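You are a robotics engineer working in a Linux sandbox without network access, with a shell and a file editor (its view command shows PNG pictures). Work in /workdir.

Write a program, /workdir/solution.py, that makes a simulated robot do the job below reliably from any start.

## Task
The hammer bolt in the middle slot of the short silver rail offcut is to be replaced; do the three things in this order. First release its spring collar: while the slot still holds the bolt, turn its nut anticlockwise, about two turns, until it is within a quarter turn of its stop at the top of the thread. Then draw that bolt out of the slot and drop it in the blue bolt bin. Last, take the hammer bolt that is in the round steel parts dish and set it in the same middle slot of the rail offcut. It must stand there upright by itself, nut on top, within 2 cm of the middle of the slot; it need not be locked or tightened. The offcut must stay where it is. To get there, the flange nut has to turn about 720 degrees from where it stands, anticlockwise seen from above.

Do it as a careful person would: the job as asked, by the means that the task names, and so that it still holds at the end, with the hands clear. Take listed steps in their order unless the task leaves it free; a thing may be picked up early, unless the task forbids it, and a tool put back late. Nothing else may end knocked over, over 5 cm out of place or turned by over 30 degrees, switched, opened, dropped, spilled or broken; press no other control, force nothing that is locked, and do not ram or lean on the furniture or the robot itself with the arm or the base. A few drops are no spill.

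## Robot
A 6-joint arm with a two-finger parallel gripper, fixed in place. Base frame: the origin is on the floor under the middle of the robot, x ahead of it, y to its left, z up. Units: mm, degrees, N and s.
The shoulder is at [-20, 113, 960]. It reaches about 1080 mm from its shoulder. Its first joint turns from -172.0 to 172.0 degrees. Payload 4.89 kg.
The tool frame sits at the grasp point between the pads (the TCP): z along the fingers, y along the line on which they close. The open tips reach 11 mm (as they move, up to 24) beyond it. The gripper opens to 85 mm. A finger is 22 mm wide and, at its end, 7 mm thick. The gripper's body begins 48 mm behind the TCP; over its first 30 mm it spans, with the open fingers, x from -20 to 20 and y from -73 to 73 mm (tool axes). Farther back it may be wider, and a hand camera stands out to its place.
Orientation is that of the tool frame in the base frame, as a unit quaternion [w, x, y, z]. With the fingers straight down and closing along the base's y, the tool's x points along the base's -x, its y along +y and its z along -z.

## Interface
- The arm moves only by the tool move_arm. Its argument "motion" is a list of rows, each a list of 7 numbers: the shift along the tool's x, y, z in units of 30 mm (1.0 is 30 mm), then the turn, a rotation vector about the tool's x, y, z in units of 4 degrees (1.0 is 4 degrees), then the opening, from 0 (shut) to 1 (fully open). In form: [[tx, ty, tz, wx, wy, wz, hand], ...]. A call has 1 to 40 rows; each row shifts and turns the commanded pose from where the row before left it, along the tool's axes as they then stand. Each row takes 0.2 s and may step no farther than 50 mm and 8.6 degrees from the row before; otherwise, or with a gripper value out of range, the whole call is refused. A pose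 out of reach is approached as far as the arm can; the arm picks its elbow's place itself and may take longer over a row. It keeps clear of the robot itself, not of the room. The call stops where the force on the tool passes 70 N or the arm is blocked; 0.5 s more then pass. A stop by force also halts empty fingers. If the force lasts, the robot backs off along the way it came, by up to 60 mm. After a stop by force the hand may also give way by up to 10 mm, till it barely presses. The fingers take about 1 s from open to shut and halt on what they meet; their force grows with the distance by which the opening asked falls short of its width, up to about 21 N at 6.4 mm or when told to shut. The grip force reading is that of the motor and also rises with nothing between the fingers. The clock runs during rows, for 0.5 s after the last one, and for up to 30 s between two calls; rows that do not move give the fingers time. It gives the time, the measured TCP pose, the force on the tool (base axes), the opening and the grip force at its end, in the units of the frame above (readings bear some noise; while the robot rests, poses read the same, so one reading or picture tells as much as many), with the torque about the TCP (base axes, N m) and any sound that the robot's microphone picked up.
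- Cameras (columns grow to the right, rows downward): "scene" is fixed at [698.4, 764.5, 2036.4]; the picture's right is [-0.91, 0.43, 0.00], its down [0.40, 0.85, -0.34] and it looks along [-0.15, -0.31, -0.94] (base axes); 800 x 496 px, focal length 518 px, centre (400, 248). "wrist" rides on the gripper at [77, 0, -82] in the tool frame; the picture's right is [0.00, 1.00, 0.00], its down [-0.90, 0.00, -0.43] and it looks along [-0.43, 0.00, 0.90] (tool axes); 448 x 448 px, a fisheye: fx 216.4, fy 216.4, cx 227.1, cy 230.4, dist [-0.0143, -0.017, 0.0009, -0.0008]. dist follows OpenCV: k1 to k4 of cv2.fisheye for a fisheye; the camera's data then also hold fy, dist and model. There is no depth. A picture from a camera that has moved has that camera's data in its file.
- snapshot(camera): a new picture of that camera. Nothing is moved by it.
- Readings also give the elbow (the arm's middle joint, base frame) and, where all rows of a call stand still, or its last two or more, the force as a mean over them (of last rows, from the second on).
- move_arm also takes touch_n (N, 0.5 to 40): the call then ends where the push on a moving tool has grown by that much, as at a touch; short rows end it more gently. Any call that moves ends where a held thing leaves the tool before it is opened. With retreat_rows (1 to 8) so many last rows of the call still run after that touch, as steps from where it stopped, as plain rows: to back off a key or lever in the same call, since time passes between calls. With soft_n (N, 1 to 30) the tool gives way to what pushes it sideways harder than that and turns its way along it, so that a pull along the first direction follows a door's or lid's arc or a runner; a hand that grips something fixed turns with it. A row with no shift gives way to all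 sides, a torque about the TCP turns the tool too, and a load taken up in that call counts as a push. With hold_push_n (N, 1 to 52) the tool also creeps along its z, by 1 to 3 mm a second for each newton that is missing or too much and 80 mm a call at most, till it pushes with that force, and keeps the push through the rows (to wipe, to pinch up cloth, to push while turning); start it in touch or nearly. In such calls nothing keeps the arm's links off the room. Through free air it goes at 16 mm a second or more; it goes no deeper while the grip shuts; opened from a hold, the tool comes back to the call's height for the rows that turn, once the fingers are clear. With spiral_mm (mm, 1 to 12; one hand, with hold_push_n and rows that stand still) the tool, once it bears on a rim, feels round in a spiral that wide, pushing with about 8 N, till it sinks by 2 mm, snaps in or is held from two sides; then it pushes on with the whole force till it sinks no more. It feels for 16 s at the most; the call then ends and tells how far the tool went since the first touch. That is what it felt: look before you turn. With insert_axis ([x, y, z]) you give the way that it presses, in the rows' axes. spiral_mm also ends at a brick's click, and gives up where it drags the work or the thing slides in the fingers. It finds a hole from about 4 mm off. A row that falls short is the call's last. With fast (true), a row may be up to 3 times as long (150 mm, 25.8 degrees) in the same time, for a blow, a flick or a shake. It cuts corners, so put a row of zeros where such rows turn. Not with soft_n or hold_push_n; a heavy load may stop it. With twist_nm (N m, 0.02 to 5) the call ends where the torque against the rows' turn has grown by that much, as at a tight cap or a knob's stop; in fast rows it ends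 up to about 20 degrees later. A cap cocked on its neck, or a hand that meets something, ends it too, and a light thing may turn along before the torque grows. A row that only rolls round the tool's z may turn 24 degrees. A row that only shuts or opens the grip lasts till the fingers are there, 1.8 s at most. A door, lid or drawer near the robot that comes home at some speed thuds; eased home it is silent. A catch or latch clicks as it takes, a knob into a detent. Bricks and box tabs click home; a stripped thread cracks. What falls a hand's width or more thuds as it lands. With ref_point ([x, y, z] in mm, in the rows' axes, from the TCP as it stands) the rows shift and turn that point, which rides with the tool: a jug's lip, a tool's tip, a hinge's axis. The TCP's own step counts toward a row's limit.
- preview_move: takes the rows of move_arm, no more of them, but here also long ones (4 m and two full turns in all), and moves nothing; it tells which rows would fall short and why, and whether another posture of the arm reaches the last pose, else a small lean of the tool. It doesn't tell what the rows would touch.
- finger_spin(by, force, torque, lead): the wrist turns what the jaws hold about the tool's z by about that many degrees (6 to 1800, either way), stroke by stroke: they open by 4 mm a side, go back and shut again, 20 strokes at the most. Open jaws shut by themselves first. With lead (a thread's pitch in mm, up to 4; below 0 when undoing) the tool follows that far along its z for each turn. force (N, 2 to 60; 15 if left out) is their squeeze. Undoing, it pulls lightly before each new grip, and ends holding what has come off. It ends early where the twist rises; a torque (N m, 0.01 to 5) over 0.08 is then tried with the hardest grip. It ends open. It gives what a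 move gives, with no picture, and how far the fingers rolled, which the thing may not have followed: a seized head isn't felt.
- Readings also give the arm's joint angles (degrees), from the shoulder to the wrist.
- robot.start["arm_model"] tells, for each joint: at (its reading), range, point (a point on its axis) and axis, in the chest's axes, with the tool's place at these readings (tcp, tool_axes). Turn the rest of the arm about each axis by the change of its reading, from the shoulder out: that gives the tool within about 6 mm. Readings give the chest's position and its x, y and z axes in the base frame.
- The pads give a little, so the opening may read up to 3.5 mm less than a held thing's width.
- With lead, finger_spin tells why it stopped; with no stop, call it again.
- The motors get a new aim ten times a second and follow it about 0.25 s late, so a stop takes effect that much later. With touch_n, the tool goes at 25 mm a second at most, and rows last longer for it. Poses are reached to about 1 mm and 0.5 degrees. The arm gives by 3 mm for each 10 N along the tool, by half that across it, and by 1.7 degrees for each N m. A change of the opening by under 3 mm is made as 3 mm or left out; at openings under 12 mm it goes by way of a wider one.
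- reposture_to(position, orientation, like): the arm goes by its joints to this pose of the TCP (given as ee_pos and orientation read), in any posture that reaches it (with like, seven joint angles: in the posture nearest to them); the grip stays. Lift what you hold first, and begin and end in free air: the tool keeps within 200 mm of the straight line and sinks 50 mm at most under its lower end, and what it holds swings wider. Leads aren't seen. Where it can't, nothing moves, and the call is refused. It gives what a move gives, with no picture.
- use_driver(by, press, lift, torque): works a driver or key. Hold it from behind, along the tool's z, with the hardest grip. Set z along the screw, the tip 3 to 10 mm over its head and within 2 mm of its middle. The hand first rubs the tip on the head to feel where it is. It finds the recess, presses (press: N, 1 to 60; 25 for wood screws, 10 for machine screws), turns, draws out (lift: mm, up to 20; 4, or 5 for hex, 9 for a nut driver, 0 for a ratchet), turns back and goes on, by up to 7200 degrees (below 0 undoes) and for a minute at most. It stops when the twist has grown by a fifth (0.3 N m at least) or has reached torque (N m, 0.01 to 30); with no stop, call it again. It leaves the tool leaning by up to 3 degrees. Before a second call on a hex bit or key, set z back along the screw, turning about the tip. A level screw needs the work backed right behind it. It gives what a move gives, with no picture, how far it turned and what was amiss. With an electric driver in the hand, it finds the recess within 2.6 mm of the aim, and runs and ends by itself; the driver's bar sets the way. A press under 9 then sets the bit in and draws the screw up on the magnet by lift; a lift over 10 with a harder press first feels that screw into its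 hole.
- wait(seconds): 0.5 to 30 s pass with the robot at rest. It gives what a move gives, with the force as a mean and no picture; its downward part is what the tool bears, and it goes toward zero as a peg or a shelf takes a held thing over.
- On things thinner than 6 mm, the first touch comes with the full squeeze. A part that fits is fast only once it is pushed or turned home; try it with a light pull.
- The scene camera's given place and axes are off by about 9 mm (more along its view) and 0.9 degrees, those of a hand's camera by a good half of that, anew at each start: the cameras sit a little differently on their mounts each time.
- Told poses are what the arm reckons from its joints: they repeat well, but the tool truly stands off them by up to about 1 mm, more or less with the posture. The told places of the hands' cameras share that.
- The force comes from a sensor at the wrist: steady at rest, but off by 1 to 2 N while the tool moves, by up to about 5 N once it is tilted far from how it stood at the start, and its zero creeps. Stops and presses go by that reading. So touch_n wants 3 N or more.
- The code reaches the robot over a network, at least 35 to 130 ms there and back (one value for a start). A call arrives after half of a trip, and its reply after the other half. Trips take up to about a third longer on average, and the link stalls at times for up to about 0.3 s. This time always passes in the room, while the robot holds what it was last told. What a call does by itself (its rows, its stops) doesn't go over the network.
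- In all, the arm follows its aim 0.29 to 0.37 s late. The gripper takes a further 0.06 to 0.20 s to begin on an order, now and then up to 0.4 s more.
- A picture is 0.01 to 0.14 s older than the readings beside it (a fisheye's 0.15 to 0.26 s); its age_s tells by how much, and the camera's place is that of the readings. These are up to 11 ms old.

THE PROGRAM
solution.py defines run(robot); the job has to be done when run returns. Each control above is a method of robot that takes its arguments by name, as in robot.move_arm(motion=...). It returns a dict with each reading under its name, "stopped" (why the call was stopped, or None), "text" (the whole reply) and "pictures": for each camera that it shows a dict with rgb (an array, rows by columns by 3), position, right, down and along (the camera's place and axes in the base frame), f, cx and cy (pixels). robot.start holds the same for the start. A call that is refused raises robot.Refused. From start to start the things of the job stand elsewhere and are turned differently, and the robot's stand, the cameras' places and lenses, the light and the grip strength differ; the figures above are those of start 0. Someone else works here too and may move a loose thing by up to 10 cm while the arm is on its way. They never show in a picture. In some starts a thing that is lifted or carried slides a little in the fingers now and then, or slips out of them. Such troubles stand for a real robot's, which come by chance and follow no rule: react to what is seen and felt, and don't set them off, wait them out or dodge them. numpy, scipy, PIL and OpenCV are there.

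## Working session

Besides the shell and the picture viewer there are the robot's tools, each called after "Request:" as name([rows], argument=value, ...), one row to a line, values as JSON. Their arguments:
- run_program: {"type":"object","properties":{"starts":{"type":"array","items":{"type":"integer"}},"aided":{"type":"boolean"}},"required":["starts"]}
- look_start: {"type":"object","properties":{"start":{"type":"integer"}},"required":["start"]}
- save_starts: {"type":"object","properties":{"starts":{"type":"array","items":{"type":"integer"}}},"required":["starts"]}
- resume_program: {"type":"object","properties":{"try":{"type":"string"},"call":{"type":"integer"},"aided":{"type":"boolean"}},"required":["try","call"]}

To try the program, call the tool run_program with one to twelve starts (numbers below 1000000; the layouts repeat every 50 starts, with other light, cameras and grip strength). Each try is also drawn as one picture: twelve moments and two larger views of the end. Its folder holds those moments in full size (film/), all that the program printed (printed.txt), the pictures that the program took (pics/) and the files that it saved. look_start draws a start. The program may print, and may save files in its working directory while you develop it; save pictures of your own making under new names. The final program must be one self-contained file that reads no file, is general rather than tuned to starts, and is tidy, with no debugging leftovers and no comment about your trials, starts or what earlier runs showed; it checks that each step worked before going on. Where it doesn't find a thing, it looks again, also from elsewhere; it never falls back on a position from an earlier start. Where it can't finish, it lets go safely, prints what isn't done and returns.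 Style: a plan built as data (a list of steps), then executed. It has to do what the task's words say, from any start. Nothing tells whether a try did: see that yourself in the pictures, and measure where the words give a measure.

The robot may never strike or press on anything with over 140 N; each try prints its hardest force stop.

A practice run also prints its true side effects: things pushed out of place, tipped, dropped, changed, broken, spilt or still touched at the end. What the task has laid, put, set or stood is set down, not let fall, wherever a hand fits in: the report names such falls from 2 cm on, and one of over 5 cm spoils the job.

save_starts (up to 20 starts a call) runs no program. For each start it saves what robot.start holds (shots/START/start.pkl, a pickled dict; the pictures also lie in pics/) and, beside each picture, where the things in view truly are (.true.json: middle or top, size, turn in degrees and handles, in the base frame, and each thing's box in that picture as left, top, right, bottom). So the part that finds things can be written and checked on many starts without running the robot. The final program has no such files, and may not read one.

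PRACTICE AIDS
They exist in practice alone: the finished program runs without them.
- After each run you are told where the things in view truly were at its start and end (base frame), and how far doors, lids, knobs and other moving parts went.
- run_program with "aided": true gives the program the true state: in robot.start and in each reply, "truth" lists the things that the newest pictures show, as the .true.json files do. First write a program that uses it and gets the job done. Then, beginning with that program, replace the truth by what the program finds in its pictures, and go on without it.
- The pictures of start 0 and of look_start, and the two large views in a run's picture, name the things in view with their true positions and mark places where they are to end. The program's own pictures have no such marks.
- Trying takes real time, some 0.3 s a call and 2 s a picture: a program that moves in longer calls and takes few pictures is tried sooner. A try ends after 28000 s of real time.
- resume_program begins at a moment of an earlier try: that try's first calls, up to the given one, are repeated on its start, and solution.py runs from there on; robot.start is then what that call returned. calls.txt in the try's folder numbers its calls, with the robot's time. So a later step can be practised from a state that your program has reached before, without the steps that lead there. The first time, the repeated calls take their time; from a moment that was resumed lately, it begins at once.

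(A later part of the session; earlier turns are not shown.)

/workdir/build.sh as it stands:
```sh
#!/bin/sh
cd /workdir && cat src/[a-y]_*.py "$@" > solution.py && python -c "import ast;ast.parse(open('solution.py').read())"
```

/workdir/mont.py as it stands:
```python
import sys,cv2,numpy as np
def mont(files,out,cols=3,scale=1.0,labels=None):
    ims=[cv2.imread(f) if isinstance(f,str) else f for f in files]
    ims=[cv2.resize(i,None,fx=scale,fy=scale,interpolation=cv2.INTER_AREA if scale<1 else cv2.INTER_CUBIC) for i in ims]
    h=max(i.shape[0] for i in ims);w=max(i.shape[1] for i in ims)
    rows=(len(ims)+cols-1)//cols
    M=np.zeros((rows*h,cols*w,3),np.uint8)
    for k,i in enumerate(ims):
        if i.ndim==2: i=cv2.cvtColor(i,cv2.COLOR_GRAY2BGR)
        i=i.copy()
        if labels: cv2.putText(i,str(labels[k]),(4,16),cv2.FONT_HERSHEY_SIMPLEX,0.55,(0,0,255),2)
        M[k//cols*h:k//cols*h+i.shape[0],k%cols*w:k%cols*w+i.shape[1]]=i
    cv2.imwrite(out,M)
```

```bash
cd /workdir; cat src/e_bolt.py src/f_cell.py
```

```text
# ---------------------------------------------------------------- the hammer bolt

def rings(*profile):
    return np.vstack([arc((0, 0, z), radius)[1:] for radius, z in profile])


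def hammer_head(length, width, corner, height):
    """A block with two opposite corners rounded off."""
    end = np.vstack([arc((length / 2 - corner, corner - width / 2, 0), corner, -90, 0), [length / 2, width / 2, 0]])
    return np.vstack([sign * end + UP * z for sign in (1, -1) for z in (0, height)])


# Head, washer, spring, flange, hexagon and stud, each with the spacing of its contour's points (None: it only hides).
BOLT_PARTS = [(hammer_head(32.6, 11, 5.4, 8) @ turn(UP * 0.9), 0.7), (rings((17.6, 12), (17.6, 14.5)), 1.5),
              (rings((16, 15), (12.3, 33)), None), (rings((12.6, 34.5), (12.6, 36)), 1.5),
              (rings((9.3, 38), (9.3, 45.5)), 3.0), (rings((5.7, 46), (5.7, 51.5)), 3.0)]


def bolt_contour(eye):
    """The edges of a bolt seen from a point in its own axes: points, each with a step along its edge."""
    sight = turn(swing_to((UP * 26 - eye) / np.linalg.norm(UP * 26 - eye)))

    def flat(points):
        rays = (points - eye) @ sight
        return rays[:, :2] / rays[:, 2:] * np.linalg.norm(eye)

    edges, in_front = [], []
    for corners, spacing in sorted(BOLT_PARTS, key=lambda part: abs(part[0][:, 2].mean() - eye[2])):
        hull = ConvexHull(flat(corners))
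        if spacing:
            contour = Outline((int(hull.area / spacing), corners[np.r_[hull.vertices, hull.vertices[0]]]))
            clear = np.ones(len(contour.points), bool)
            for sides in in_front:
                clear &= (flat(contour.points) @ sides[:, :2].T + sides[:, 2]).max(1) > 0.7
            edges.append((contour.points[clear], contour.steps[clear]))
        in_front.append(hull.equations)
    return [np.concatenate(column) for column in zip(*edges)]


class Bolt(NamedTuple):
    """A bolt's pose: the middle of its nut's flange, and axes with x along the head and z up the stud."""
    flange: np.ndarray
    axes: np.ndarray

    @property
    def foot(self):
        return self.flange - FLANGE_HEIGHT * self.axes[:, 2]

    @property
    def upright(self):
        return self.axes[2, 2] > 0.7

    def shifted(self, shift):
        return self._replace(flange=self.flange + shift)

    def in_tool_axes(self, place, axes):
        return Bolt((self.flange - place) @ axes, axes.T @ self.axes)

    def twisted(self, angle):
        return self._replace(axes=self.axes @ turn(UP * angle))

    def contour(self, camera):
        points, steps = bolt_contour((camera.place - self.foot) @ self.axes)
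        return points @ self.axes.T + self.foot, steps @ self.axes.T


def standing(ground, yaw=0.0):
    return Bolt(ground + UP * FLANGE_HEIGHT, turn(UP * yaw))


def lying(ground, yaw):
    """A bolt on its side with its flange over this point and its stud pointing along the yaw."""
    return Bolt(ground + UP * FLANGE_WIDTH / 2, turn(UP * yaw) @ turn([0, LYING_TILT, 0]))


def grid(radius, spacing):
    ticks = np.arange(-radius, radius + spacing / 2, spacing)
    return np.array([(x, y, 0.0) for x in ticks for y in ticks if np.hypot(x, y) <= radius])


def search_bolt(cameras, bolt, shifts, thinning=1):
    """The best of these shifts of a bolt, as (agreement with the pictures, shifted bolt)."""
    scores = 0.0
    for camera in cameras:
        points, steps = (column[::thinning] for column in bolt.contour(camera))
        scores = scores + camera.agreement(points + shifts[:, None], steps).mean(1) / len(cameras)
    return scores.max(), bolt.shifted(shifts[np.argmax(scores)])


def fit_bolt(cameras, bolt, shift_spread, turn_spread):
    """Fits a bolt's contour; the spreads say how far it may shift and turn in its own axes."""
    contours = [bolt.contour(camera) for camera in cameras]

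    def moved(values):
        return Bolt(bolt.flange + bolt.axes @ values[:3], bolt.axes @ turn(values[3:]))

    def arrange(values):
        fitted = moved(values)
        spin = bolt.axes @ fitted.axes.T
        return [(camera, (points - bolt.flange) @ spin + fitted.flange, steps @ spin)
                for camera, (points, steps) in zip(cameras, contours)]

    return moved(fit_edges(arrange, np.zeros(6), np.r_[shift_spread, turn_spread], (2.5, 2, 1.5))[0])


def groove_evidence(cameras, bolt, twists):
    """How dark a line runs over the stud's top at each of these angles: it marks the head's way."""
    along, across = np.meshgrid(np.linspace(-3, 3, 13), np.linspace(-1.8, 1.8, 13))
    patch = np.stack([along, across, np.full_like(along, STUD_TOP)], -1)
    evidence = np.zeros(len(twists))
    for index, twist in enumerate(twists):
        points = bolt.foot + patch @ bolt.twisted(twist).axes.T
        for camera in cameras:
            tones = sample(camera.tones, camera.project(points)).mean(-1)
            depth = (np.minimum(tones[:-8], tones[8:]) - tones[4:-4]) * camera.shows(points[4:-4])
            evidence[index] += np.tanh(depth / 0.1).mean(1).max() / len(cameras)
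    return evidence


def measure_bolt(cameras, guesses, radius):
    """The bolt that the pictures show within the radius of one of the guesses, or None."""
    rough = sorted((search_bolt(cameras, guess, grid(radius, 2.0), 4) for guess in guesses), key=lambda f: -f[0])
    match, bolt = max((search_bolt(cameras, bolt.twisted(twist), grid(3, 1.0), 2)
                       for _, bolt in rough[:6] for twist in range(0, 180, 15)), key=lambda f: f[0])
    if match < BOLT_MATCH:
        return None
    if not bolt.upright:
        return fit_bolt(cameras, bolt, [1.5] * 3, [3, 3, 5])
    bolt = fit_bolt(cameras, bolt, [1.5] * 3, [0.3, 0.3, 0.01])
    twists = np.arange(0, 180, 3)
    bolt = bolt.twisted(twists[np.argmax(groove_evidence(cameras, bolt, twists))])
    return fit_bolt(cameras, bolt, [1.5] * 3, [0.5, 0.5, 3])


def find_held_bolt(cameras, last):
    """How well the pictures show the held bolt, and its pose in the tool's axes after any slide or twist."""
    down, ahead = -last.axes[:, 2], np.cross([0, 1, 0], last.axes[:, 2])
    slides = np.array([x * ahead + z * down for x in np.arange(-3, 3.1, 1.0) for z in np.arange(-3, 18.1, 0.6)])
    centred, choices = last._replace(flange=last.flange * [1, 0, 1]), []
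    for twist in range(-42, 43, 3):
        match, bolt = search_bolt(cameras, centred.twisted(twist), slides)
        choices.append((match - 0.0005 * abs(twist), bolt))
    match, bolt = max(choices, key=lambda choice: choice[0])
    for _ in range(2):
        bolt = fit_bolt(cameras, bolt, [0.7, 0.7, 0.7], [0.6, 1, 4])
    return match, bolt


# ---------------------------------------------------------------- looking and moving about the bench

class Workplace:
    """What has been learnt about the bench so far, and the ways to look at it and move over it."""

    def __init__(self, robot):
        self.robot = robot
        self.arm = Arm(robot)
        self.first_hand = self.arm.hand
        self.bench = USUAL_BENCH_HEIGHT
        self.mount = None
        self.seen = {}
        self.lean = 0.0         # at which the hand carries its load upright

    def within(self, kind, points):
        """Which of the points lie over a thing of this kind, as far as its place is known."""
        return kind.name in self.seen and kind.beside(self.seen[kind.name], points) < 0

    def surface(self, points):
        """The height of what a bolt would rest on at these points."""
        return self.bench + sum(kind.floor * self.within(kind, points) for kind in KINDS)

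    def clearance(self, place, axes, opening):
        """How far the hand would stay from the things whose places are known."""
        points, gaps = place + hand_points(opening) @ axes.T, [np.inf]
        for kind in KINDS:
            if kind.name in self.seen:
                pose = self.seen[kind.name]
                beside = kind.beside(pose, points)
                if kind.floor < kind.height and self.within(kind, place + FINGERTIP * axes[:, 2]):
                    beside = -beside - 8
                gaps.append(np.maximum(beside, points[:, 2] - self.bench - kind.height).min())
        return min(gaps)

    def go(self, place, axes=None, step=35.0):
        """A move through free air, in which only losing the bolt is no surprise."""
        stopped = self.feel(place, axes, step)
        if stopped:
            raise Trouble(f"the hand met something ({stopped})")

    def feel(self, place, axes=None, step=2.0, **options):
        """A move that may be stopped. Returns why it was, or None."""
        stopped = self.arm.move(place, axes, step, **options)
        if stopped and LOST_HOLD in stopped:
            raise Trouble("the bolt slipped out of the fingers")
        return stopped

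    def travel(self, place, axes=None):
        """Goes to a pose, crossing over everything on the bench if it is far off."""
        arm, safe = self.arm, self.bench + TRAVEL_HEIGHT
        axes = arm.within_reach(place, fingers_down(arm.outward(place), self.lean)) if axes is None else axes
        on_the_way = arm.line(place, axes, 15.0)[:-1]
        if (np.linalg.norm((place - arm.aim)[:2]) > 100
                or any(self.clearance(*pose, arm.opening) < 5 for pose in on_the_way)):
            for stop, wanted in ((arm.aim, arm.aim_axes), (place, axes)):
                if stop[2] < safe - 1:
                    self.go(at_height(stop, safe), arm.within_reach(at_height(stop, safe), wanted))
        self.go(place, axes)

    def hover(self, place):
        """Goes over the place, or as near to it as the arm gets with little lean."""
        offset = (place - self.arm.column) * [1, 1, 0]
        self.travel(place - offset * max(0.0, 1 - HOVER_RADIUS / np.linalg.norm(offset)))

    def camera(self, reply, name, hand):
        if name != "wrist":
            return Camera(reply["pictures"][name])
        camera = Camera(reply["pictures"][name], hand)
        return camera if self.mount is None else camera.remount(self.mount)

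    def look(self, name="wrist"):
        return self.camera(self.robot.snapshot(camera=name), name, self.arm.hand)

    def spot(self, camera, kind, centre, radius):
        """The poses at which the picture shows a thing of this kind, the best match first."""
        calibrated = camera.hand is not None and self.mount is not None
        poses = []
        for match, pose in sightings(camera, kind, at_height(centre, self.bench + kind.height), radius,
                                     1.0 if calibrated else 9.0):
            if match > GOOD_MATCH and all(np.linalg.norm(pose.place - p.place) > 60 for p in poses):
                poses.append(pose)
        return poses

    def clues(self, kind):
        """Places worth a close look: where the thing was last, then what other viewpoints suggest."""
        if kind.name in self.seen:
            yield self.seen[kind.name].place
        ahead = bearing(self.arm.place - self.arm.column)
        for side in (None, 0, 40, -40, 80, -80):
            if side is not None:
                self.travel(at_height(self.arm.column + 520 * heading(ahead + side), self.bench + 400))
            for camera in (self.look("scene"), self.look()):
                yield from (pose.place for pose in self.spot(camera, kind, self.arm.column, REACH)[:2])

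    def find(self, kind):
        """Hovers over the thing and measures it from there."""
        for clue in self.clues(kind):
            for _ in range(2):
                self.hover(at_height(clue, self.bench + max(kind.height + 160, 230)))
                poses = self.spot(self.look(), kind, clue, 150)
                if not poses:
                    break
                self.seen[kind.name] = poses[0]
                if np.linalg.norm((poses[0].place - clue)[:2]) < 45:
                    return poses[0]
                clue = poses[0].place
        raise Trouble(f"the {kind.name} is nowhere to be seen")

    def look_round(self, ground):
        """Three slanting pictures from just above a bolt that may be here, from sides that aren't blocked."""
        arm, views, cameras = self.arm, [], []
        arm.opening = 70.0
        for side in (0, -60, 60, -100, 100, -140, 140):
            place, axes = grip_pose(ground + UP * 70, arm.outward(ground) + side, 20, FINGERTIP)
            while self.clearance(place, arm.within_reach(place, axes), arm.opening) < 8:
                place = place + UP * 5
            axes = arm.within_reach(place, axes)
            sight = np.linspace(ground + UP * 5, place + axes @ WRIST_EYE, 40)
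            blocked = any(np.any(self.within(kind, sight) & (sight[:, 2] < self.bench + kind.height))
                          for kind in (OFFCUT, BIN))
            views.append((blocked, abs(side), side, place, axes))
        for *_, place, axes in sorted(sorted(views)[:3], key=lambda view: view[2]):
            self.travel(place, axes)
            cameras.append(self.look())
        return cameras

    def inspect(self, guesses, radius):
        """Looks closely for a bolt that is posed like one of the guesses. Returns it, or None."""
        centre = at_height(guesses[0].flange, self.surface(guesses[0].flange))
        bolt = measure_bolt(self.look_round(centre), guesses, radius)
        if bolt is not None and np.linalg.norm((bolt.flange - centre)[:2]) > 12:
            return measure_bolt(self.look_round(at_height(bolt.flange, centre[2])), [bolt], 6)
        return bolt

    def changes(self, near):
        """Places round a point that look different now from the starting pose, the likeliest first."""
        self.arm.opening = self.arm.FULL_OPENING
        self.travel(*self.first_hand[:2])
        ticks = np.arange(-400, 401, 4.0)
        ground = near + np.stack(np.broadcast_arrays(ticks, ticks[:, None], 0.0), -1)
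        ground[..., 2] = self.surface(ground) + FLANGE_WIDTH / 2
        change = 0.0
        for name in ("scene", "wrist"):
            before, now = self.camera(self.robot.start, name, self.first_hand), self.look(name)
            shown = before.shows(ground) & now.shows(ground)
            if shown.any():
                gap = sample(now.tones, now.project(ground)) - sample(before.tones, before.project(ground))
                gap = abs(gap - np.median(gap[shown], axis=0)).max(-1) * shown
                change = np.maximum(change, cv2.GaussianBlur(cv2.medianBlur(gap, 5), (0, 0), 3))
        peaks = (change == ndimage.maximum_filter(change, 15)) & (change > 0.1)
        remoteness = np.linalg.norm((ground[peaks] - near)[:, :2], axis=1) + 150
        return ground[peaks][np.argsort(remoteness / change[peaks])]
```

```bash
cd /workdir; cat src/g_job.py src/h_plan.py
```

```text
# ---------------------------------------------------------------- the job

class Job(Workplace):
    """The actions of the job and the checks that go with them."""

    def __init__(self, robot):
        super().__init__(robot)
        self.old_bolt = None
        self.turned = 0.0       # how far its nut has been turned
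        self.stop_felt = False
        self.held = None        # the bolt that is carried, in the tool's axes
        self.left_at = None     # where the bolt being worked on was last

    @property
    def offcut(self):
        return self.seen[OFFCUT.name]

    # ---- handling a bolt

    def holds_bolt(self):
        return self.held is not None and self.arm.width > 6

    def check_hold(self):
        if not self.holds_bolt():
            raise Trouble("the bolt slipped out of the fingers")

    def descend(self, place):
        if self.feel(place, step=4.0, touch_n=6):
            raise Trouble("the open fingers met something")

    def grip_flange(self, bolt, place, axes):
        """Lowers the open fingers to this pose from just above it and shuts them on the bolt's flange."""
        self.left_at = bolt.flange
        self.arm.opening = WORK_OPENING
        self.travel(place + UP * 40, axes)
        self.descend(place)
        if abs(self.arm.open_to(0.0) - FLANGE_WIDTH) > 3:
            raise Trouble("the fingers missed the bolt's flange")

    def pick_up(self, bolt, place, axes, shakes=((0, 0),)):
        """Grips a bolt and lifts it. Where it catches, tries again shifted across the slot and twisted."""
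        self.grip_flange(bolt, place, axes)
        for side, twist in shakes:
            start = place + side * self.offcut.axes[:, 1]
            self.go(start, turn(UP * twist) @ axes)
            if not self.feel(start + UP * 28, step=3.0, touch_n=10):
                self.held = bolt.in_tool_axes(place, axes)
                return self.check_hold()
        raise Trouble("the bolt doesn't come free")

    def pose_for(self, bolt):
        """The tool's pose that brings the held bolt into this pose."""
        axes = bolt.axes @ self.held.axes.T
        return bolt.flange - axes @ self.held.flange, axes

    def set_down(self, bolt):
        """Lowers the held bolt into this pose until it touches, and lets it go."""
        place, axes = self.pose_for(bolt)
        self.travel(place + UP * 40, axes)
        self.go(place + UP * 18)
        if not self.feel(place - UP * 8, step=1.5, touch_n=5):
            raise Trouble("the bolt doesn't touch down")
        self.let_go()

    def let_go(self):
        """Opens the fingers round a bolt that has touched down, and rises clear of it."""
        arm = self.arm
        self.go(arm.aim + UP * 0.7)
        arm.open_to(WORK_OPENING)
        self.left_at, self.held, self.lean = arm.place + arm.axes @ self.held.flange, None, 0.0
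        self.go(arm.aim + UP * 40, arm.within_reach(arm.aim + UP * 40, arm.aim_axes), step=10.0)

    def bare_spots(self):
        """Points on the offcut's top with no hole near them, the nearest to the robot first."""
        spots = [self.offcut.place + self.offcut.axes @ [x, y, 0] for x in (-75, 75) for y in (-25, 25)]
        return sorted(spots, key=lambda spot: np.linalg.norm(spot - self.arm.column))

    # ---- getting ready

    def survey_bench(self):
        camera = self.camera(self.robot.start, "scene", None)
        for kind in KINDS:
            for pose in self.spot(camera, kind, self.arm.column, REACH)[:1]:
                self.seen[kind.name] = pose

    def feel_offcut_height(self):
        """Touches the offcut's bare top lightly, which fixes the height of everything else."""
        arm = self.arm
        self.find(OFFCUT)
        place = at_height(self.bare_spots()[0], self.bench + OFFCUT.height + FINGERTIP + 35)
        arm.opening = 0.0
        self.travel(place)
        if not self.feel(place - UP * 65, touch_n=4):
            raise Trouble("the offcut's top wasn't felt")
        self.bench = lowest_fingertip(arm.place, arm.axes) - OFFCUT.height
        self.go(arm.aim + UP * 60)

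    def measure_offcut(self):
        """Views the offcut from all round, for its pose, its bolt and the wrist camera's true mount."""
        arm, top = self.arm, self.bench + OFFCUT.height
        arm.opening = arm.FULL_OPENING
        for aside in (0, 25, -25):
            self.mount, views = None, []
            centre = (self.find(OFFCUT) if aside else self.offcut).place
            for side, rise in ((0, 150), (-115, 82), (0, 82), (115, 82)):
                place = at_height(centre, top + rise)
                self.travel(place, arm.within_reach(place, fingers_down(arm.outward(place) + side + aside)))
                camera = self.look()
                views += [(camera, pose) for pose in self.spot(camera, OFFCUT, centre, 40)[:1]]
            if len(views) < 4:
                continue
            match, self.mount, self.seen[OFFCUT.name] = calibrate(views, top)
            cameras = [camera.remount(self.mount) for camera, _ in views[1:]]
            sunk = SEAT_DEPTH + PITCH * NUT_TRAVEL / 360
            bolt_match, bolt = search_bolt(cameras, standing(self.offcut.place - UP * sunk, self.offcut.yaw),
                                           grid(12, 0.5))
            if match > GOOD_MATCH and bolt_match > 0.7 * BOLT_MATCH:
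                self.old_bolt = bolt
                return
        raise Trouble("the offcut and its bolt couldn't be measured")

    def knows_old_bolt(self):
        return self.old_bolt is not None

    # ---- the old bolt

    def least_lean(self, point, azimuths):
        """The least lean with which the fingertips get to this point and 30 mm above it."""
        for lean in range(0, 42, 2):
            if all(self.arm.reaches(*grip_pose(point + UP * 30, azimuth, lean, FINGERTIP)) for azimuth in azimuths):
                return lean
        raise Trouble("the old bolt is out of reach")

    def release_collar(self):
        """Turns the nut by its flats, stroke by stroke, until its stop is felt."""
        arm, flange = self.arm, self.old_bolt.flange
        outward = arm.outward(flange)
        lean = self.least_lean(flange + UP * 5, (outward - 30, outward + 30))
        first, last = (outward - 30, outward + 30) if lean else (outward - 60, outward + 60)
        flats, stops, misgrips = self.offcut.yaw + self.turned, 0, 0
        arm.opening = 36.0
        while self.turned < 1.4 * NUT_TRAVEL and misgrips < 6:
            azimuth = first + (flats - first + 5) % 60 - 5
            tips = flange + UP * (3.2 + 9 * np.tan(np.radians(lean)) + PITCH * self.turned / 360)
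            place, axes = grip_pose(tips, azimuth, lean, FINGERTIP)
            if arm.aim[2] > place[2] + 10:
                self.travel(place + UP * 28, axes)
                self.descend(place)
            else:
                self.go(place, axes)
            width = arm.open_to(0.0)
            if width < FLATS_WIDTH - 3.5:
                raise Trouble("the fingers missed the nut")
            if width > FLATS_WIDTH + 1.0:
                flats, misgrips = flats + 17, misgrips + 1
                flange = flange + UP * (width > FLANGE_WIDTH - 3)
                arm.open_to(36.0)
                continue
            stopped = arm.swivel(flange, last - azimuth, PITCH * (last - azimuth) / 360, twist_nm=0.12)
            stroke = wrap(split(arm.axes)[0] - azimuth)
            arm.open_to(36.0)
            flats, self.turned = azimuth + stroke, self.turned + stroke
            stops = (stops + 1 if stroke < 25 else 1) if stopped else 0
            if stops >= (1 if abs(self.turned - NUT_TRAVEL) < 45 else 2):
                self.old_bolt = self.old_bolt._replace(flange=flange + UP * PITCH * self.turned / 360)
                self.stop_felt = True
                return
        raise Trouble("the nut's stop wasn't felt")

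    def nut_at_stop(self):
        return self.stop_felt

    def draw_out_old_bolt(self):
        """Takes the bolt by its flange and lifts it, easing its head through the slot."""
        bolt, outward = self.old_bolt, self.arm.outward(self.old_bolt.flange)
        lean = self.least_lean(bolt.flange, [outward])
        self.pick_up(bolt, *flange_grip(bolt.flange, outward, lean), SHAKES)

    def drop_in_bin(self):
        """Lets the bolt go inside the bin, as low down as the hand safely gets."""
        arm, pose, choices = self.arm, self.find(BIN), []
        for offset in itertools.product((-30, 0, 20, 50), (-20, 0, 20), [0]):
            for height in range(60, 200, 5):
                place = at_height(pose.place + pose.axes @ offset, self.bench + height)
                axes = arm.within_reach(place + UP * 40, fingers_down(arm.outward(place)))
                if self.clearance(place, axes, WORK_OPENING) > 10:
                    choices.append((height + 0.2 * np.linalg.norm(np.subtract(offset, (20, 0, 0))), place, axes))
                    break
        if not choices:
            raise Trouble("the hand doesn't get into the bin")
        _, place, axes = min(choices, key=lambda choice: choice[0])
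        above = at_height(place, self.bench + TRAVEL_HEIGHT)
        self.travel(above, arm.within_reach(above, axes))
        self.check_hold()
        self.feel(place, axes, step=5.0, touch_n=6)
        self.let_go()
        self.go(above, arm.within_reach(above, axes))

    def bolt_in_bin(self):
        """Looks for the steel of a bolt against the bin's blue floor."""
        if self.holds_bolt():
            return False
        arm, pose = self.arm, self.find(BIN)
        floor = at_height(pose.place, self.bench + 15) + grid(130, 3)
        floor = floor[BIN.beside(pose, floor) < -8]
        for side in (0, 70, -70):
            self.travel(arm.aim, arm.within_reach(arm.aim, fingers_down(arm.outward(arm.aim) + side)))
            camera = self.look()
            at_rim = floor + (camera.place - floor) * (pose.place - floor)[:, 2:] / (camera.place - floor)[:, 2:]
            in_view = camera.shows(floor) & (BIN.beside(pose, at_rim) < -4)
            pixels = camera.project(floor[None])
            steel = sample(camera.warmth, pixels) > BLUE[1]
            sharp = sample(np.hypot(*np.gradient(camera.tones.mean(-1))), pixels) > FAINT_EDGE
            if np.sum(in_view & steel & sharp) > 20:
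                return True
        return False

    # ---- the new bolt

    def take_new_bolt(self):
        self.left_at = at_height(self.find(DISH).place, self.bench + DISH.floor)
        bolt = self.inspect([standing(self.left_at)], 45)
        if bolt is None:
            raise Trouble("no bolt stands in the dish")
        self.take_for_slot(bolt)

    def take_for_slot(self, bolt):
        """Picks up a standing bolt in a grip that shows its head to the camera and reaches the slot."""
        arm, slot, grips = self.arm, self.offcut.place + UP * (FLANGE_HEIGHT + 20), []
        for lean, twist, half_turn in itertools.product(range(0, 41, 4), range(-40, 41, 5), (0, 180)):
            azimuth = bearing(bolt.axes[:, 0]) - twist + half_turn
            roll = abs(wrap(azimuth - arm.outward(bolt.flange)))
            grips.append((0.5 * abs(lean - VIEWING_LEAN) + abs(twist) + 0.05 * roll, roll, azimuth, lean, twist))
        for _, roll, azimuth, lean, twist in sorted(grips):
            place, axes = flange_grip(bolt.flange, azimuth, lean)
            at_slot = arm.outward(slot) + wrap(self.offcut.yaw - twist - arm.outward(slot), 180)
            if (roll < 140 and arm.reaches(place + UP * 40, axes) and self.clearance(place, axes, WORK_OPENING) > 4
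                    and all(arm.reaches(*flange_grip(slot, at_slot + more, lean)) for more in (-8, 8))):
                self.lean = lean
                return self.pick_up(Bolt(bolt.flange, turn(UP * (azimuth + twist))), place, axes, SHAKES)
        raise Trouble("no grip on the new bolt reaches the slot")

    def pose_over_slot(self, shift, twist=0.0):
        """The tool's pose with the held bolt upright, its head along the slot, its foot shifted from there."""
        poses = [self.pose_for(standing(self.offcut.place + shift, self.offcut.yaw + twist + half_turn))
                 for half_turn in (0, 180)]
        return min(poses, key=lambda pose: abs(wrap(split(pose[1])[0] - self.arm.outward(self.offcut.place))))

    def follow_offcut(self):
        """Looks whether the offcut still stands as it was measured, and takes its new pose if not."""
        before = self.offcut
        now = self.find(OFFCUT)
        unmoved = np.linalg.norm(now.place - before.place) < 3 and abs(wrap(now.yaw - before.yaw, 180)) < 1.5
        self.seen[OFFCUT.name] = before if unmoved else now._replace(place=at_height(now.place, before.place[2]))

    def measure_held(self):
        """Sees how the bolt sits in the fingers now, against two different backgrounds."""
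        arm, offcut, cameras = self.arm, self.offcut, []
        across = offcut.axes[:, 1] * np.sign(offcut.axes[:, 1] @ (arm.column - offcut.place))
        for side in (90, 28):
            place, axes = self.pose_over_slot(side * across + UP * 50)
            self.travel(place, arm.within_reach(place, axes))
            self.check_hold()
            cameras.append(self.look().in_tool_axes())
        match, held = find_held_bolt(cameras, self.held)
        if match < BOLT_MATCH:
            raise Trouble("the bolt can't be made out in the fingers")
        self.held = held

    def peck(self, near, far):
        """Lowers the bolt at the slot until it touches. Returns how far its foot got under the rail's top."""
        arm = self.arm
        place, axes = self.pose_over_slot(0.0, np.degrees((far - near) / HEAD_LENGTH))
        place = place + axes @ self.held.axes[:, 1] * (near + far) / 2
        self.go(at_height(place, min(arm.aim[2], place[2] + 25)), axes)
        if not self.feel(place - UP * (SEAT_DEPTH + 8), step=1.5, touch_n=4):
            raise Trouble("the bolt meets nothing at the slot")
        return self.offcut.place[2] - (arm.place + arm.axes @ self.held.foot)[2]

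    def set_in_slot(self):
        """Lowers the head into the slot; where it lands on the edge, lifts and tries a little aside."""
        self.follow_offcut()
        for count in (5, 9, 15, 27):
            self.measure_held()
            for near, far in PECKS[:count]:
                depth = self.peck(near, far)
                if depth > 0.4 * SEAT_DEPTH:
                    return self.let_go()
                self.go(self.arm.aim + UP * (SEAT_DEPTH + 3), step=7.0)
                if depth < -2:      # it touched early, so it has slid in the fingers
                    break
        raise Trouble("the head doesn't find its way into the slot")

    def new_bolt_seated(self):
        if self.holds_bolt():
            return False
        seat = self.offcut.place - UP * SEAT_DEPTH
        bolt = self.inspect([standing(seat + UP * rise) for rise in np.linspace(0, SEAT_DEPTH, 6)], 20)
        return bolt is not None and bolt.foot[2] < seat[2] + 4 and np.linalg.norm(bolt.foot - seat) < 15

    # ---- a bolt that has slipped out

    def find_stray(self, is_other):
        """Searches where the bolt was last, then wherever the bench has changed."""
        def places():
            yield self.left_at
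            yield from self.changes(self.left_at)[:6]

        for place in places():
            if self.within(BIN, place) or np.linalg.norm((place - self.arm.column)[:2]) > REACH - 150:
                continue
            ground = at_height(place, self.surface(place))
            bolt = self.inspect([standing(ground), standing(ground - UP * SEAT_DEPTH),
                                 *(lying(ground, yaw).twisted(twist) for yaw in range(0, 360, 12)
                                   for twist in (30, 120))], 40)
            if bolt is not None and not is_other(bolt):
                self.left_at = bolt.flange
                return bolt
        raise Trouble("the bolt that slipped out is nowhere to be seen")

    def reach_stray(self, is_other=lambda bolt: False):
        """Finds the bolt, and moves it out first if it is too near the offcut or the bin to be gripped."""
        arm, bolt, opening = self.arm, self.find_stray(is_other), 66.0
        if self.within(OFFCUT, bolt.flange) or min(self.clearance(*pose, WORK_OPENING) for pose in (
                flange_grip(bolt.flange, bearing(bolt.axes[:, 0 if bolt.upright else 2]) + half_turn, 0, 0)
                for half_turn in (0, 180))) > 8:
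            return bolt
        middle = bolt.flange if bolt.upright else at_height(bolt.flange - 9 * bolt.axes[:, 2], bolt.flange[2])
        place, axes = max((flange_grip(middle, arm.outward(middle) + roll, lean, 10)
                           for roll in range(-140, 141, 10) for lean in (-18, 12)),
                          key=lambda pose: self.clearance(*pose, opening))
        if self.clearance(place, axes, opening) < 0:
            return bolt
        arm.opening = opening
        self.travel(place + UP * 40, axes)
        self.descend(place)
        arm.open_to(0.0)
        self.feel(place - 80 * heading(bearing(axes[:, 2])) + UP, step=5.0, touch_n=8)
        arm.open_to(opening)
        self.left_at = arm.place
        self.go(arm.aim + UP * 50)
        return self.find_stray(is_other)

    def take_lying(self, bolt):
        """Picks a bolt up from its side, straight from above."""
        arm, yaw = self.arm, bearing(bolt.axes[:, 2])
        bolt = lying(at_height(bolt.flange, self.surface(bolt.flange)), yaw)
        azimuths = [a for a in (yaw, yaw + 180) if abs(wrap(a - arm.outward(bolt.flange))) < 150]
        place, axes = max((flange_grip(bolt.flange, azimuth, 0, FLANGE_WIDTH / 2 - 2.5) for azimuth in azimuths),
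                          key=lambda pose: self.clearance(*pose, WORK_OPENING))
        if self.clearance(place, axes, WORK_OPENING) < 0:
            raise Trouble("the hand doesn't get at the bolt where it lies")
        self.pick_up(bolt, place, axes)

    def stand_up(self):
        """Lays the held bolt on the offcut, takes it again at a slant, and tips it onto its foot."""
        arm = self.arm
        for spot, roll in itertools.product(self.bare_spots(), (100, -100, 120, -120)):
            yaw = arm.outward(spot) + roll
            flat = lying(spot, yaw)
            place, axes = grip_pose(flat.flange, yaw, -LYING_TILT / 2, FINGERTIP - 9)
            place = place + 5.5 * axes[:, 0]
            if arm.reaches(place + UP * 40, axes) and self.clearance(place, axes, WORK_OPENING) > 0:
                self.set_down(flat)
                self.pick_up(flat, place, axes)
                self.set_down(standing(spot, arm.outward(spot) - np.copysign(50, roll)))
                return
        raise Trouble("there is no room to stand the bolt up")

    def retrieve_old_bolt(self):
        if not self.holds_bolt():
            self.old_bolt = self.reach_stray(lambda bolt: bolt.upright and self.within(DISH, bolt.foot))
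            if self.old_bolt.upright:
                self.draw_out_old_bolt()
            else:
                self.take_lying(self.old_bolt)

    def retrieve_new_bolt(self):
        if not self.holds_bolt():
            bolt = self.reach_stray()
            if not bolt.upright:
                self.take_lying(bolt)
                self.stand_up()
                bolt = self.reach_stray()
            if not bolt.upright:
                raise Trouble("the bolt fell over again")
            self.take_for_slot(bolt)

    # ---- getting clear

    def back_off(self):
        """After trouble: opens the fingers unless they carry a bolt, and rises."""
        arm = self.arm
        if not self.holds_bolt():
            self.left_at = self.left_at if self.held is None else arm.place
            self.held, self.lean = None, 0.0
            arm.open_to(WORK_OPENING)
        above = at_height(arm.aim, max(arm.aim[2], self.bench + TRAVEL_HEIGHT))
        self.go(above, arm.within_reach(above, arm.aim_axes))

    def put_aside(self):
        """Sets a bolt that is still held down on the offcut's top."""
        if self.holds_bolt():
            spot, bolt = self.bare_spots()[0], self.held._replace(axes=self.arm.axes @ self.held.axes)
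            self.set_down(bolt._replace(flange=spot + UP * (FLANGE_HEIGHT if bolt.upright else FLANGE_WIDTH / 2)))

    def clear_hand(self):
        self.hover(at_height(self.arm.aim, self.bench + 300))

    def hand_is_clear(self):
        return self.arm.place[2] > self.bench + TRAVEL_HEIGHT


# ---------------------------------------------------------------- the plan

class Step(NamedTuple):
    name: str
    actions: list
    check: Callable
    retry: list = None      # the actions of further attempts, where they differ


PLAN = [
    Step("find and measure the offcut and its bolt",
         [Job.survey_bench, Job.feel_offcut_height, Job.measure_offcut], Job.knows_old_bolt),
    Step("release the spring collar",
         [Job.release_collar], Job.nut_at_stop, retry=[Job.measure_offcut, Job.release_collar]),
    Step("draw the old bolt out of the slot",
         [Job.draw_out_old_bolt], Job.holds_bolt, retry=[Job.retrieve_old_bolt]),
    Step("drop the old bolt in the bin",
         [Job.drop_in_bin], Job.bolt_in_bin, retry=[Job.retrieve_old_bolt, Job.drop_in_bin]),
    Step("take the new bolt from the dish",
         [Job.take_new_bolt], Job.holds_bolt, retry=[Job.retrieve_new_bolt]),
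    Step("set the new bolt in the middle slot",
         [Job.set_in_slot], Job.new_bolt_seated, retry=[Job.retrieve_new_bolt, Job.set_in_slot]),
    Step("take the hand clear",
         [Job.clear_hand], Job.hand_is_clear),
]
RETRIES = 3


def attempt(job, actions, then=()):
    """Runs the actions and returns what the last one gives; after trouble, runs the others instead."""
    try:
        return [action(job) for action in actions][-1]
    except (Trouble, job.robot.Refused) as trouble:
        print(f"Trouble: {trouble}.")
        for action in then:
            attempt(job, [action])
        return None


def carry_out(job, step):
    """Returns whether the step's check bears out that it is done."""
    for actions in [step.actions] + [step.retry or step.actions] * RETRIES:
        attempt(job, actions, then=[Job.back_off])
        if attempt(job, [step.check], then=[Job.back_off]):
            return True
    return False


def run(robot):
    job = Job(robot)
    for index, step in enumerate(PLAN):
        if not carry_out(job, step):
            attempt(job, [Job.put_aside, Job.clear_hand], then=[Job.back_off])
            print("Not done:", "; ".join(left.name for left in PLAN[index:]) + ".")
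            return
    print("The bolt is replaced.")
```

```bash
cd /workdir; cat dev.py; echo ------; cat drop.py; echo ------; cat lib.py; echo -----; cat ed.py; ls runs/018 runs/018/* | head -60
```

```text
import pickle
class Trace:
    def __init__(s,r):
        s.r=r; s.start=r.start; s.Refused=r.Refused; s.f=open('trace.txt','w'); s.n=0; s.log=[]; s.tag=''; s.state={k:v for k,v in r.start.items() if k!='pictures'}; s.truth=r.start.get('truth')
    def note(s,*a): print('#',*a,file=s.f,flush=True)
    def dump(s): pickle.dump(s.log,open('log.pkl','wb'))
    def __getattr__(s,name):
        def call(**k):
            r=getattr(s.r,name)(**k); s.n+=1
            kk={a:b for a,b in k.items() if a!='motion'}
            if 'motion' in k:
                m=np.array(k['motion']); kk['n']=len(m); kk['sum']=(m.sum(0)[:6]*[30,30,30,4,4,4]).round(1).tolist(); kk['h']=round(float(m[-1,6])*85)
            if 'ee_pos' in r:
                s.state={a:b for a,b in r.items() if a!='pictures'}
                az,sw=split(Rotation.from_quat(np.roll(r['orientation'],-1)).as_matrix())
                known={'stopped','text','t','ee_pos','orientation','ft_force','moment','gripper_width','finger_force','joint angles','elbow',"joints allow a turn about the tool's z of",'chest position','chest axes','truth','pictures','mean force'}
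                print(s.n,*kk.values(),'> t',r['t'],r['ee_pos'],'az',round(az,1),'tilt',round(np.linalg.norm(sw),1),'F',r['ft_force'],'Mz',r['moment'][2],'w',r['gripper_width'],r['finger_force'],'j6',r['joint angles'][-1],(r['stopped'] or '')[:50],{a:b for a,b in r.items() if a not in known} or '',file=s.f,flush=True)
            elif name=='snapshot':
                s.truth=r.get('truth')
                s.log.append(dict(tag=s.tag,n=s.n,cam=k['camera'],pic=r['pictures'][k['camera']],state=s.state,truth=s.truth))
                print(s.n,'snap',len(s.log)-1,k['camera'],s.tag,file=s.f,flush=True)
            else: print(s.n,name,kk,r['text'][:200],file=s.f,flush=True)
            return r
        return call
_run=run
def run(robot):
    r=Trace(robot);J=[]
    init=Job.__init__
    def init2(self,robot): init(self,robot);J.append(self)
    Job.__init__=init2
    def tagged(name,f):
        def g(self,*a,**k):
            old=r.tag;r.tag=name
            if name not in('peck',): r.note('>',name)
            try: res=f(self,*a,**k)
            finally: r.tag=old
            if name=='peck': r.note('peck',a,round(res,1));r.pecks.append(round(float(res),1))
            if name=='inspect': r.note('inspect',a[0][0].flange.round(),res and (res.flange.round(1),res.upright,round(bearing(res.axes[:,0 if res.upright else 2]))))
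            if name=='changes': r.note('changes',a[0].round(),res[:8].round().tolist())
            if name=='measure_held':
                tp,ta=self.arm.place,self.arm.axes;h=self.held;r.note('held',h.flange.round(1),'twist',round(wrap(bearing(ta@h.axes[:,0])-split(ta)[0],180),1),'lean',self.lean)
                r.pecks.append(f"[z{h.flange[2]:.0f} tw{wrap(bearing(ta@h.axes[:,0])-split(ta)[0],180):.0f} L{self.lean}]")
            return res
        return g
    r.pecks=[]
    for name in ('measure_held','peck','follow_offcut','take_for_slot','find','set_down','find_stray','take_lying','stand_up','inspect','changes','pick_up'):
        if hasattr(Job,name): setattr(Job,name,tagged(name,getattr(Job,name)))
    for i,s in enumerate(PLAN): PLAN[i]=s._replace(actions=[tagged(a.__name__,a) for a in s.actions],check=tagged(s.check.__name__,s.check),retry=s.retry and [tagged(a.__name__,a) for a in s.retry])
    if 'prepare' in globals(): prepare(r,J)
    r.log.append(dict(tag='start',cam='scene',pic=robot.start['pictures']['scene'],state=r.state,truth=r.truth));r.log.append(dict(tag='start',cam='wrist',pic=robot.start['pictures']['wrist'],state=r.state,truth=r.truth))
    try: _run(r)
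    except Exception:
        import traceback; print(traceback.format_exc()[-400:])
    j=J[0]
    print('turned',round(j.turned),*r.pecks,'calls',r.n,'t',r.state['t'])
    r.log.append(dict(tag='meta',mount=j.mount,bench=j.bench,seen={k:(p.place,p.yaw) for k,p in j.seen.items()},cam=None,truth=None))
    r.dump()
------

def prepare(r,J):
    # test rig only: opens the fingers part-way through a carrying move
    rng=np.random.default_rng(int(abs(r.start['ee_pos'][0]*10+r.start['ee_pos'][1]*10))+SEED)
    todo=dict(old=DROP_OLD,new=DROP_NEW);follow=Arm._follow
    def f(self,way,**o):
        j=J[0];key='new' if j.lean else 'old'
        if j.held is not None and todo[key] and np.linalg.norm((way[-1][0]-self.aim)[:2])>100:
            todo[key]=0;k=int(rng.uniform(0.05,0.9)*len(way))+1
            follow(self,way[:k],**o);self.open_to(40);r.wait(seconds=1.5);self.open_to(0);r.note('DROPPED',key,self.place)
            return 'the held thing left the tool'
        return follow(self,way,**o)
    Arm._follow=f
SEED,DROP_OLD,DROP_NEW=0,1,1
------
import pickle,glob,json,time
for _f in sorted(glob.glob('/workdir/src/[a-y]_*.py')): exec(compile(open(_f).read(),_f,'exec'))
from mont import mont
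def cam_of(l):
    s=l['state']
    if l['cam']=='scene': return Camera(l['pic'])
    return Camera(l['pic'],(np.array(s['ee_pos'],float),Rotation.from_quat(np.roll(s['orientation'],-1)).as_matrix(),s['gripper_width']))
def load(p):
    L=pickle.load(open(p if p.endswith('pkl') else p+'/log.pkl','rb'))
    for l in L:
        if 'reply' in l: l['truth']=l['reply'].get('truth')
    return L
def thing(l,name,near=None):
    T=[t for t in l['truth'] or [] if t['name']==name]
    if near is not None: T.sort(key=lambda t:np.linalg.norm(np.subtract(t['centre'],near)))
    return T[0] if T else None
def ortho(c,centre,yaw,w,h,res):
    a=(np.arange(int(w/res))+.5)*res-w/2;b=(np.arange(int(h/res))+.5)*res-h/2
    P=np.asarray(centre,float)+a[None,:,None]*heading(yaw)-b[:,None,None]*heading(yaw+90)
    q=c.project(P).astype(np.float32)
    return cv2.remap(c.lens['rgb'],q[...,0],q[...,1],cv2.INTER_CUBIC)[...,::-1].copy()
def draw(c,pts,box=None,scale=3,col=(0,0,255),img=None,mask=True):
    im=c.lens['rgb'][...,::-1]
    x0,y0,x1,y1=box or (0,0,im.shape[1],im.shape[0])
    if img is None:
        M=np.float32([[scale,0,-x0*scale+(scale-1)/2],[0,scale,-y0*scale+(scale-1)/2]])
        img=cv2.warpAffine(im,M,(int((x1-x0)*scale),int((y1-y0)*scale)),flags=cv2.INTER_CUBIC)
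    if pts is not None:
        pts=np.asarray(pts,float)
        for p in c.project(pts[c.shows(pts)] if mask else pts):
            q=(p-[x0,y0])*scale+(scale-1)/2
            cv2.circle(img,(int(round(q[0]*16)),int(round(q[1]*16))),14,col,-1,cv2.LINE_AA,4)
    return img
def box_at(c,p,r):
    q=c.project(np.asarray(p,float)).round().astype(int);return (q[0]-r,q[1]-r,q[0]+r,q[1]+r)
def runs(*pat):
    for p in pat:
        for d in sorted(glob.glob(f'/workdir/runs/{p}')):
            L=load(d);m=L[-1]
            if m['tag']!='meta' or m['mount'] is None: continue
            yield d.split('/')[-1],L[:-1],m
def slope_at(c,P,S):
    px=c.project(P);al=c.project(P+S)-px;al/=np.linalg.norm(al,axis=-1,keepdims=True);n=al[...,::-1]*[1,-1]
    return np.linalg.norm(c.sample(c.tones,px+0.7*n)-c.sample(c.tones,px-0.7*n),axis=-1)/1.4
-----
def sub(f,*pairs):
    s=open(f).read()
    for a,b in pairs:
        assert s.count(a)==1,(f,a,s.count(a))
        s=s.replace(a,b)
    open(f,'w').write(s)
def between(f,a,b,new):
    s=open(f).read();i=s.index(a);j=s.index(b,i) if b else len(s)
    open(f,'w').write(s[:i]+new+s[j:])ls: cannot access 'runs/018': No such file or directory
ls: cannot access 'runs/018/*': No such file or directory
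```

```bash
cd /workdir; ls runs | tail -30; ls runs/018*| head -40
```

```text
011_start5
012_start22
012_start23
013_start22
013_start23
014_start24
014_start25
014_start29
014_start55
014_start62
014_start8
015_start0
015_start1
015_start8
016_start10
016_start12
016_start14
016_start17
016_start24
016_start25
016_start36
016_start39
016_start5
016_start7
017_start0
017_start2
017_start3
018_start0
018_start2
018_start3
runs/018_start0:
calls.txt
film
film.png
log.pkl
pics
printed.txt
solution.py
trace.txt

runs/018_start2:
calls.txt
film
film.png
log.pkl
pics
printed.txt
solution.py
trace.txt

runs/018_start3:
calls.txt
film
film.png
log.pkl
pics
printed.txt
solution.py
trace.txt
```

```bash
cd /workdir; ./build.sh; tail -5 solution.py; cp -r src src_v2
```

```text
        if not carry_out(job, step):
            attempt(job, [Job.put_aside, Job.clear_hand], then=[Job.back_off])
            print("Not done:", "; ".join(left.name for left in PLAN[index:]) + ".")
            return
    print("The bolt is replaced.")
```

Request:
run_program(starts=[2,3,4,6], aided=false)

```text
start 2: the program ran to its end; ended at 235 s after 102 calls; force stops 0; side effects: none; picture: runs/019_start2/film.png
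truly, at the start (base frame, mm): flange nut middle [280.0, 691.0, 975.0], turned to 720.0 degrees (shut 0.0, open 3703.0); hammer bolt middle [280.0, 691.0, 965.0], turned 128.0 degrees; bolt bin middle [705.0, 491.0, 912.0], turned -90.0 degrees; rail offcut middle [280.0, 691.0, 900.0], turned 128.0 degrees
truly, at the end (base frame, mm): flange nut middle [701.0, 493.0, 894.0], turned to 0.0 degrees (shut 0.0, open 3703.0); hammer bolt middle [701.0, 493.0, 880.0], turned 110.0 degrees; bolt bin middle [705.0, 491.0, 913.0], turned -90.0 degrees; hammer bolt middle [281.0, 689.0, 965.0], turned 126.0 degrees; rail offcut middle [280.0, 691.0, 900.0], turned 128.0 degrees; flange nut middle [281.0, 689.0, 979.0], turned to 0.0 degrees (shut 0.0, open 3703.0); sprung washer middle [281.0, 689.0, 953.0], slid to -0.0 (shut 0.0, open 18.0); steel parts dish middle [420.0, 440.0, 871.0], turned 0.0 degrees; slotted rail middle [291.0, 1050.0, 900.0], turned 0.0 degrees
truly, parts that move: flange nut turns from 0 (shut) to 3703 (open) degrees: 720 at the start, 720 to 720 on the way, 720 at the end; flange nut turns from 0 (shut) to 3703 (open) degrees: 720 at the start, 720 to 720 on the way, 720 at the end; sprung washer slides from 0 (shut) to 18 (open) mm: -0 at the start, -0 to -0 on the way, -0 at the end; flange nut turns from 0 (shut) to 3703 (open) degrees: 0 at the start, 0 to 0 on the way, 0 at the end; flange nut turns from 0 (shut) to 3703 (open) degrees: 609.8 at the start, 609.8 to 609.8 on the way, 609.8 at the end; flange nut turns from 0 (shut) to 3703 (open) degrees: 609.7 at the start, 609.7 to 609.7 on the way, 609.7 at the end; flange nut turns from 0 (shut) to 3703 (open) degrees: 490.8 at the start, 369.8 to 490.8 on the way, 369.8 at the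 end; flange nut turns from 0 (shut) to 3703 (open) degrees: 250.6 at the start, 130.1 to 250.6 on the way, 130.1 at the end
The bolt is replaced.

start 3: the program ran to its end; ended at 228 s after 101 calls; force stops 0; side effects: none; picture: runs/019_start3/film.png
truly, at the start (base frame, mm): flange nut middle [320.0, 661.0, 975.0], turned to 720.0 degrees (shut 0.0, open 3703.0); hammer bolt middle [320.0, 661.0, 965.0], turned 17.0 degrees; bolt bin middle [842.0, 470.0, 912.0], turned 78.0 degrees; hammer bolt middle [370.0, 440.0, 890.0], turned 0.0 degrees; rail offcut middle [320.0, 661.0, 900.0], turned 17.0 degrees; flange nut middle [370.0, 440.0, 904.0], turned to 0.0 degrees (shut 0.0, open 3703.0)
truly, at the end (base frame, mm): flange nut middle [913.0, 493.0, 866.0], turned to -0.0 degrees (shut 0.0, open 3703.0); hammer bolt middle [904.0, 503.0, 869.0], turned -84.0 degrees; bolt bin middle [842.0, 470.0, 912.0], turned 78.0 degrees; hammer bolt middle [320.0, 661.0, 965.0], turned 18.0 degrees; rail offcut middle [320.0, 661.0, 900.0], turned 17.0 degrees; flange nut middle [320.0, 661.0, 979.0], turned to 0.0 degrees (shut 0.0, open 3703.0); sprung washer middle [320.0, 661.0, 953.0], slid to -0.0 (shut 0.0, open 18.0); steel parts dish middle [370.0, 440.0, 871.0], turned 0.0 degrees
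truly, parts that move: flange nut turns from 0 (shut) to 3703 (open) degrees: 720 at the start, 720 to 720 on the way, 720 at the end; flange nut turns from 0 (shut) to 3703 (open) degrees: 0 at the start, 0 to 0 on the way, 0 at the end; sprung washer slides from 0 (shut) to 18 (open) mm: -0 at the start, -0 to -0 on the way, -0 at the end; flange nut turns from 0 (shut) to 3703 (open) degrees: 623.1 at the start, 623.1 to 623.1 on the way, 623.1 at the end; flange nut turns from 0 (shut) to 3703 (open) degrees: 503.6 at the start, 383 to 503.6 on the way, 383 at the end; flange nut turns from 0 (shut) to 3703 (open) degrees: 503.6 at the start, 503.6 to 503.6 on the way, 503.6 at the end; flange nut turns from 0 (shut) to 3703 (open) degrees: 263.4 at the start, 143.5 to 263.4 on the way, 143.5 at the end; flange nut turns from 0 (shut) to 3703 (open) degrees: 143.5 at the start, 143.5 to 143.5 on the way, 143.5 at the end
The bolt is replaced.

start 4: the program ran to its end; ended at 218 s after 92 calls; force stops 0; side effects: none; picture: runs/019_start4/film.png
truly, at the start (base frame, mm): flange nut middle [295.0, 741.0, 975.0], turned to 720.0 degrees (shut 0.0, open 3703.0); hammer bolt middle [295.0, 741.0, 965.0], turned -143.0 degrees; bolt bin middle [654.0, 393.0, 912.0], turned -118.0 degrees; hammer bolt middle [370.0, 390.0, 890.0], turned 0.0 degrees; rail offcut middle [295.0, 741.0, 900.0], turned -143.0 degrees; flange nut middle [370.0, 390.0, 904.0], turned to 0.0 degrees (shut 0.0, open 3703.0)
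truly, at the end (base frame, mm): flange nut middle [649.0, 398.0, 894.0], turned to 0.0 degrees (shut 0.0, open 3703.0); hammer bolt middle [649.0, 398.0, 880.0], turned -177.0 degrees; bolt bin middle [654.0, 393.0, 913.0], turned -118.0 degrees; hammer bolt middle [295.0, 741.0, 965.0], turned 35.0 degrees; rail offcut middle [295.0, 741.0, 900.0], turned -143.0 degrees; flange nut middle [295.0, 741.0, 979.0], turned to 0.0 degrees (shut 0.0, open 3703.0); sprung washer middle [295.0, 741.0, 953.0], slid to -0.0 (shut 0.0, open 18.0); slotted rail middle [241.0, 1000.0, 900.0], turned 0.0 degrees
truly, parts that move: flange nut turns from 0 (shut) to 3703 (open) degrees: 720 at the start, 720 to 720 on the way, 720 at the end; flange nut turns from 0 (shut) to 3703 (open) degrees: 0 at the start, 0 to 0 on the way, 0 at the end; sprung washer slides from 0 (shut) to 18 (open) mm: -0 at the start, -0 to -0 on the way, -0 at the end; flange nut turns from 0 (shut) to 3703 (open) degrees: 638.1 at the start, 518.7 to 638.1 on the way, 518.8 at the end; flange nut turns from 0 (shut) to 3703 (open) degrees: 518.8 at the start, 398.9 to 518.8 on the way, 398.9 at the end; flange nut turns from 0 (shut) to 3703 (open) degrees: 398.7 at the start, 398.7 to 398.7 on the way, 398.7 at the end; flange nut turns from 0 (shut) to 3703 (open) degrees: 278.8 at the start, 278.8 to 278.8 on the way, 278.8 at the end; flange nut turns from 0 (shut) to 3703 (open) degrees: 278.5 at the start, 278.5 to 278.5 on the way, 278.5 at the end
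The bolt is replaced.

start 6: the program ran to its end; ended at 230 s after 101 calls; force stops 0; side effects: none; picture: runs/019_start6/film.png
truly, at the start (base frame, mm): flange nut middle [229.0, 684.0, 975.0], turned to 720.0 degrees (shut 0.0, open 3703.0); hammer bolt middle [229.0, 684.0, 965.0], turned -145.0 degrees; bolt bin middle [869.0, 405.0, 912.0], turned 177.0 degrees; rail offcut middle [229.0, 684.0, 900.0], turned -145.0 degrees
truly, at the end (base frame, mm): flange nut middle [868.0, 387.0, 894.0], turned to 0.0 degrees (shut 0.0, open 3703.0); bolt bin middle [869.0, 405.0, 912.0], turned 177.0 degrees; hammer bolt middle [226.0, 682.0, 965.0], turned 33.0 degrees; rail offcut middle [229.0, 684.0, 900.0], turned -145.0 degrees; flange nut middle [226.0, 682.0, 979.0], turned to 0.1 degrees (shut 0.0, open 3703.0); sprung washer middle [226.0, 682.0, 953.0], slid to -0.0 (shut 0.0, open 18.0); steel parts dish middle [420.0, 440.0, 871.0], turned 0.0 degrees
truly, parts that move: flange nut turns from 0 (shut) to 3703 (open) degrees: 720 at the start, 0 to 720 on the way, 0 at the end; flange nut turns from 0 (shut) to 3703 (open) degrees: 720 at the start, 720 to 720 on the way, 720 at the end; sprung washer slides from 0 (shut) to 18 (open) mm: -0 at the start, -0 to -0 on the way, -0 at the end; flange nut turns from 0 (shut) to 3703 (open) degrees: 0 at the start, 0 to 0 on the way, 0 at the end; flange nut turns from 0 (shut) to 3703 (open) degrees: 720 at the start, 513.3 to 720 on the way, 513.3 at the end; flange nut turns from 0 (shut) to 3703 (open) degrees: 513.3 at the start, 392.2 to 513.3 on the way, 392.2 at the end; flange nut turns from 0 (shut) to 3703 (open) degrees: 273.4 at the start, 273.4 to 273.4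 on the way, 273.4 at the end; flange nut turns from 0 (shut) to 3703 (open) degrees: 153.3 at the start, 153.3 to 153.3 on the way, 153.3 at the end
The bolt is replaced.
```

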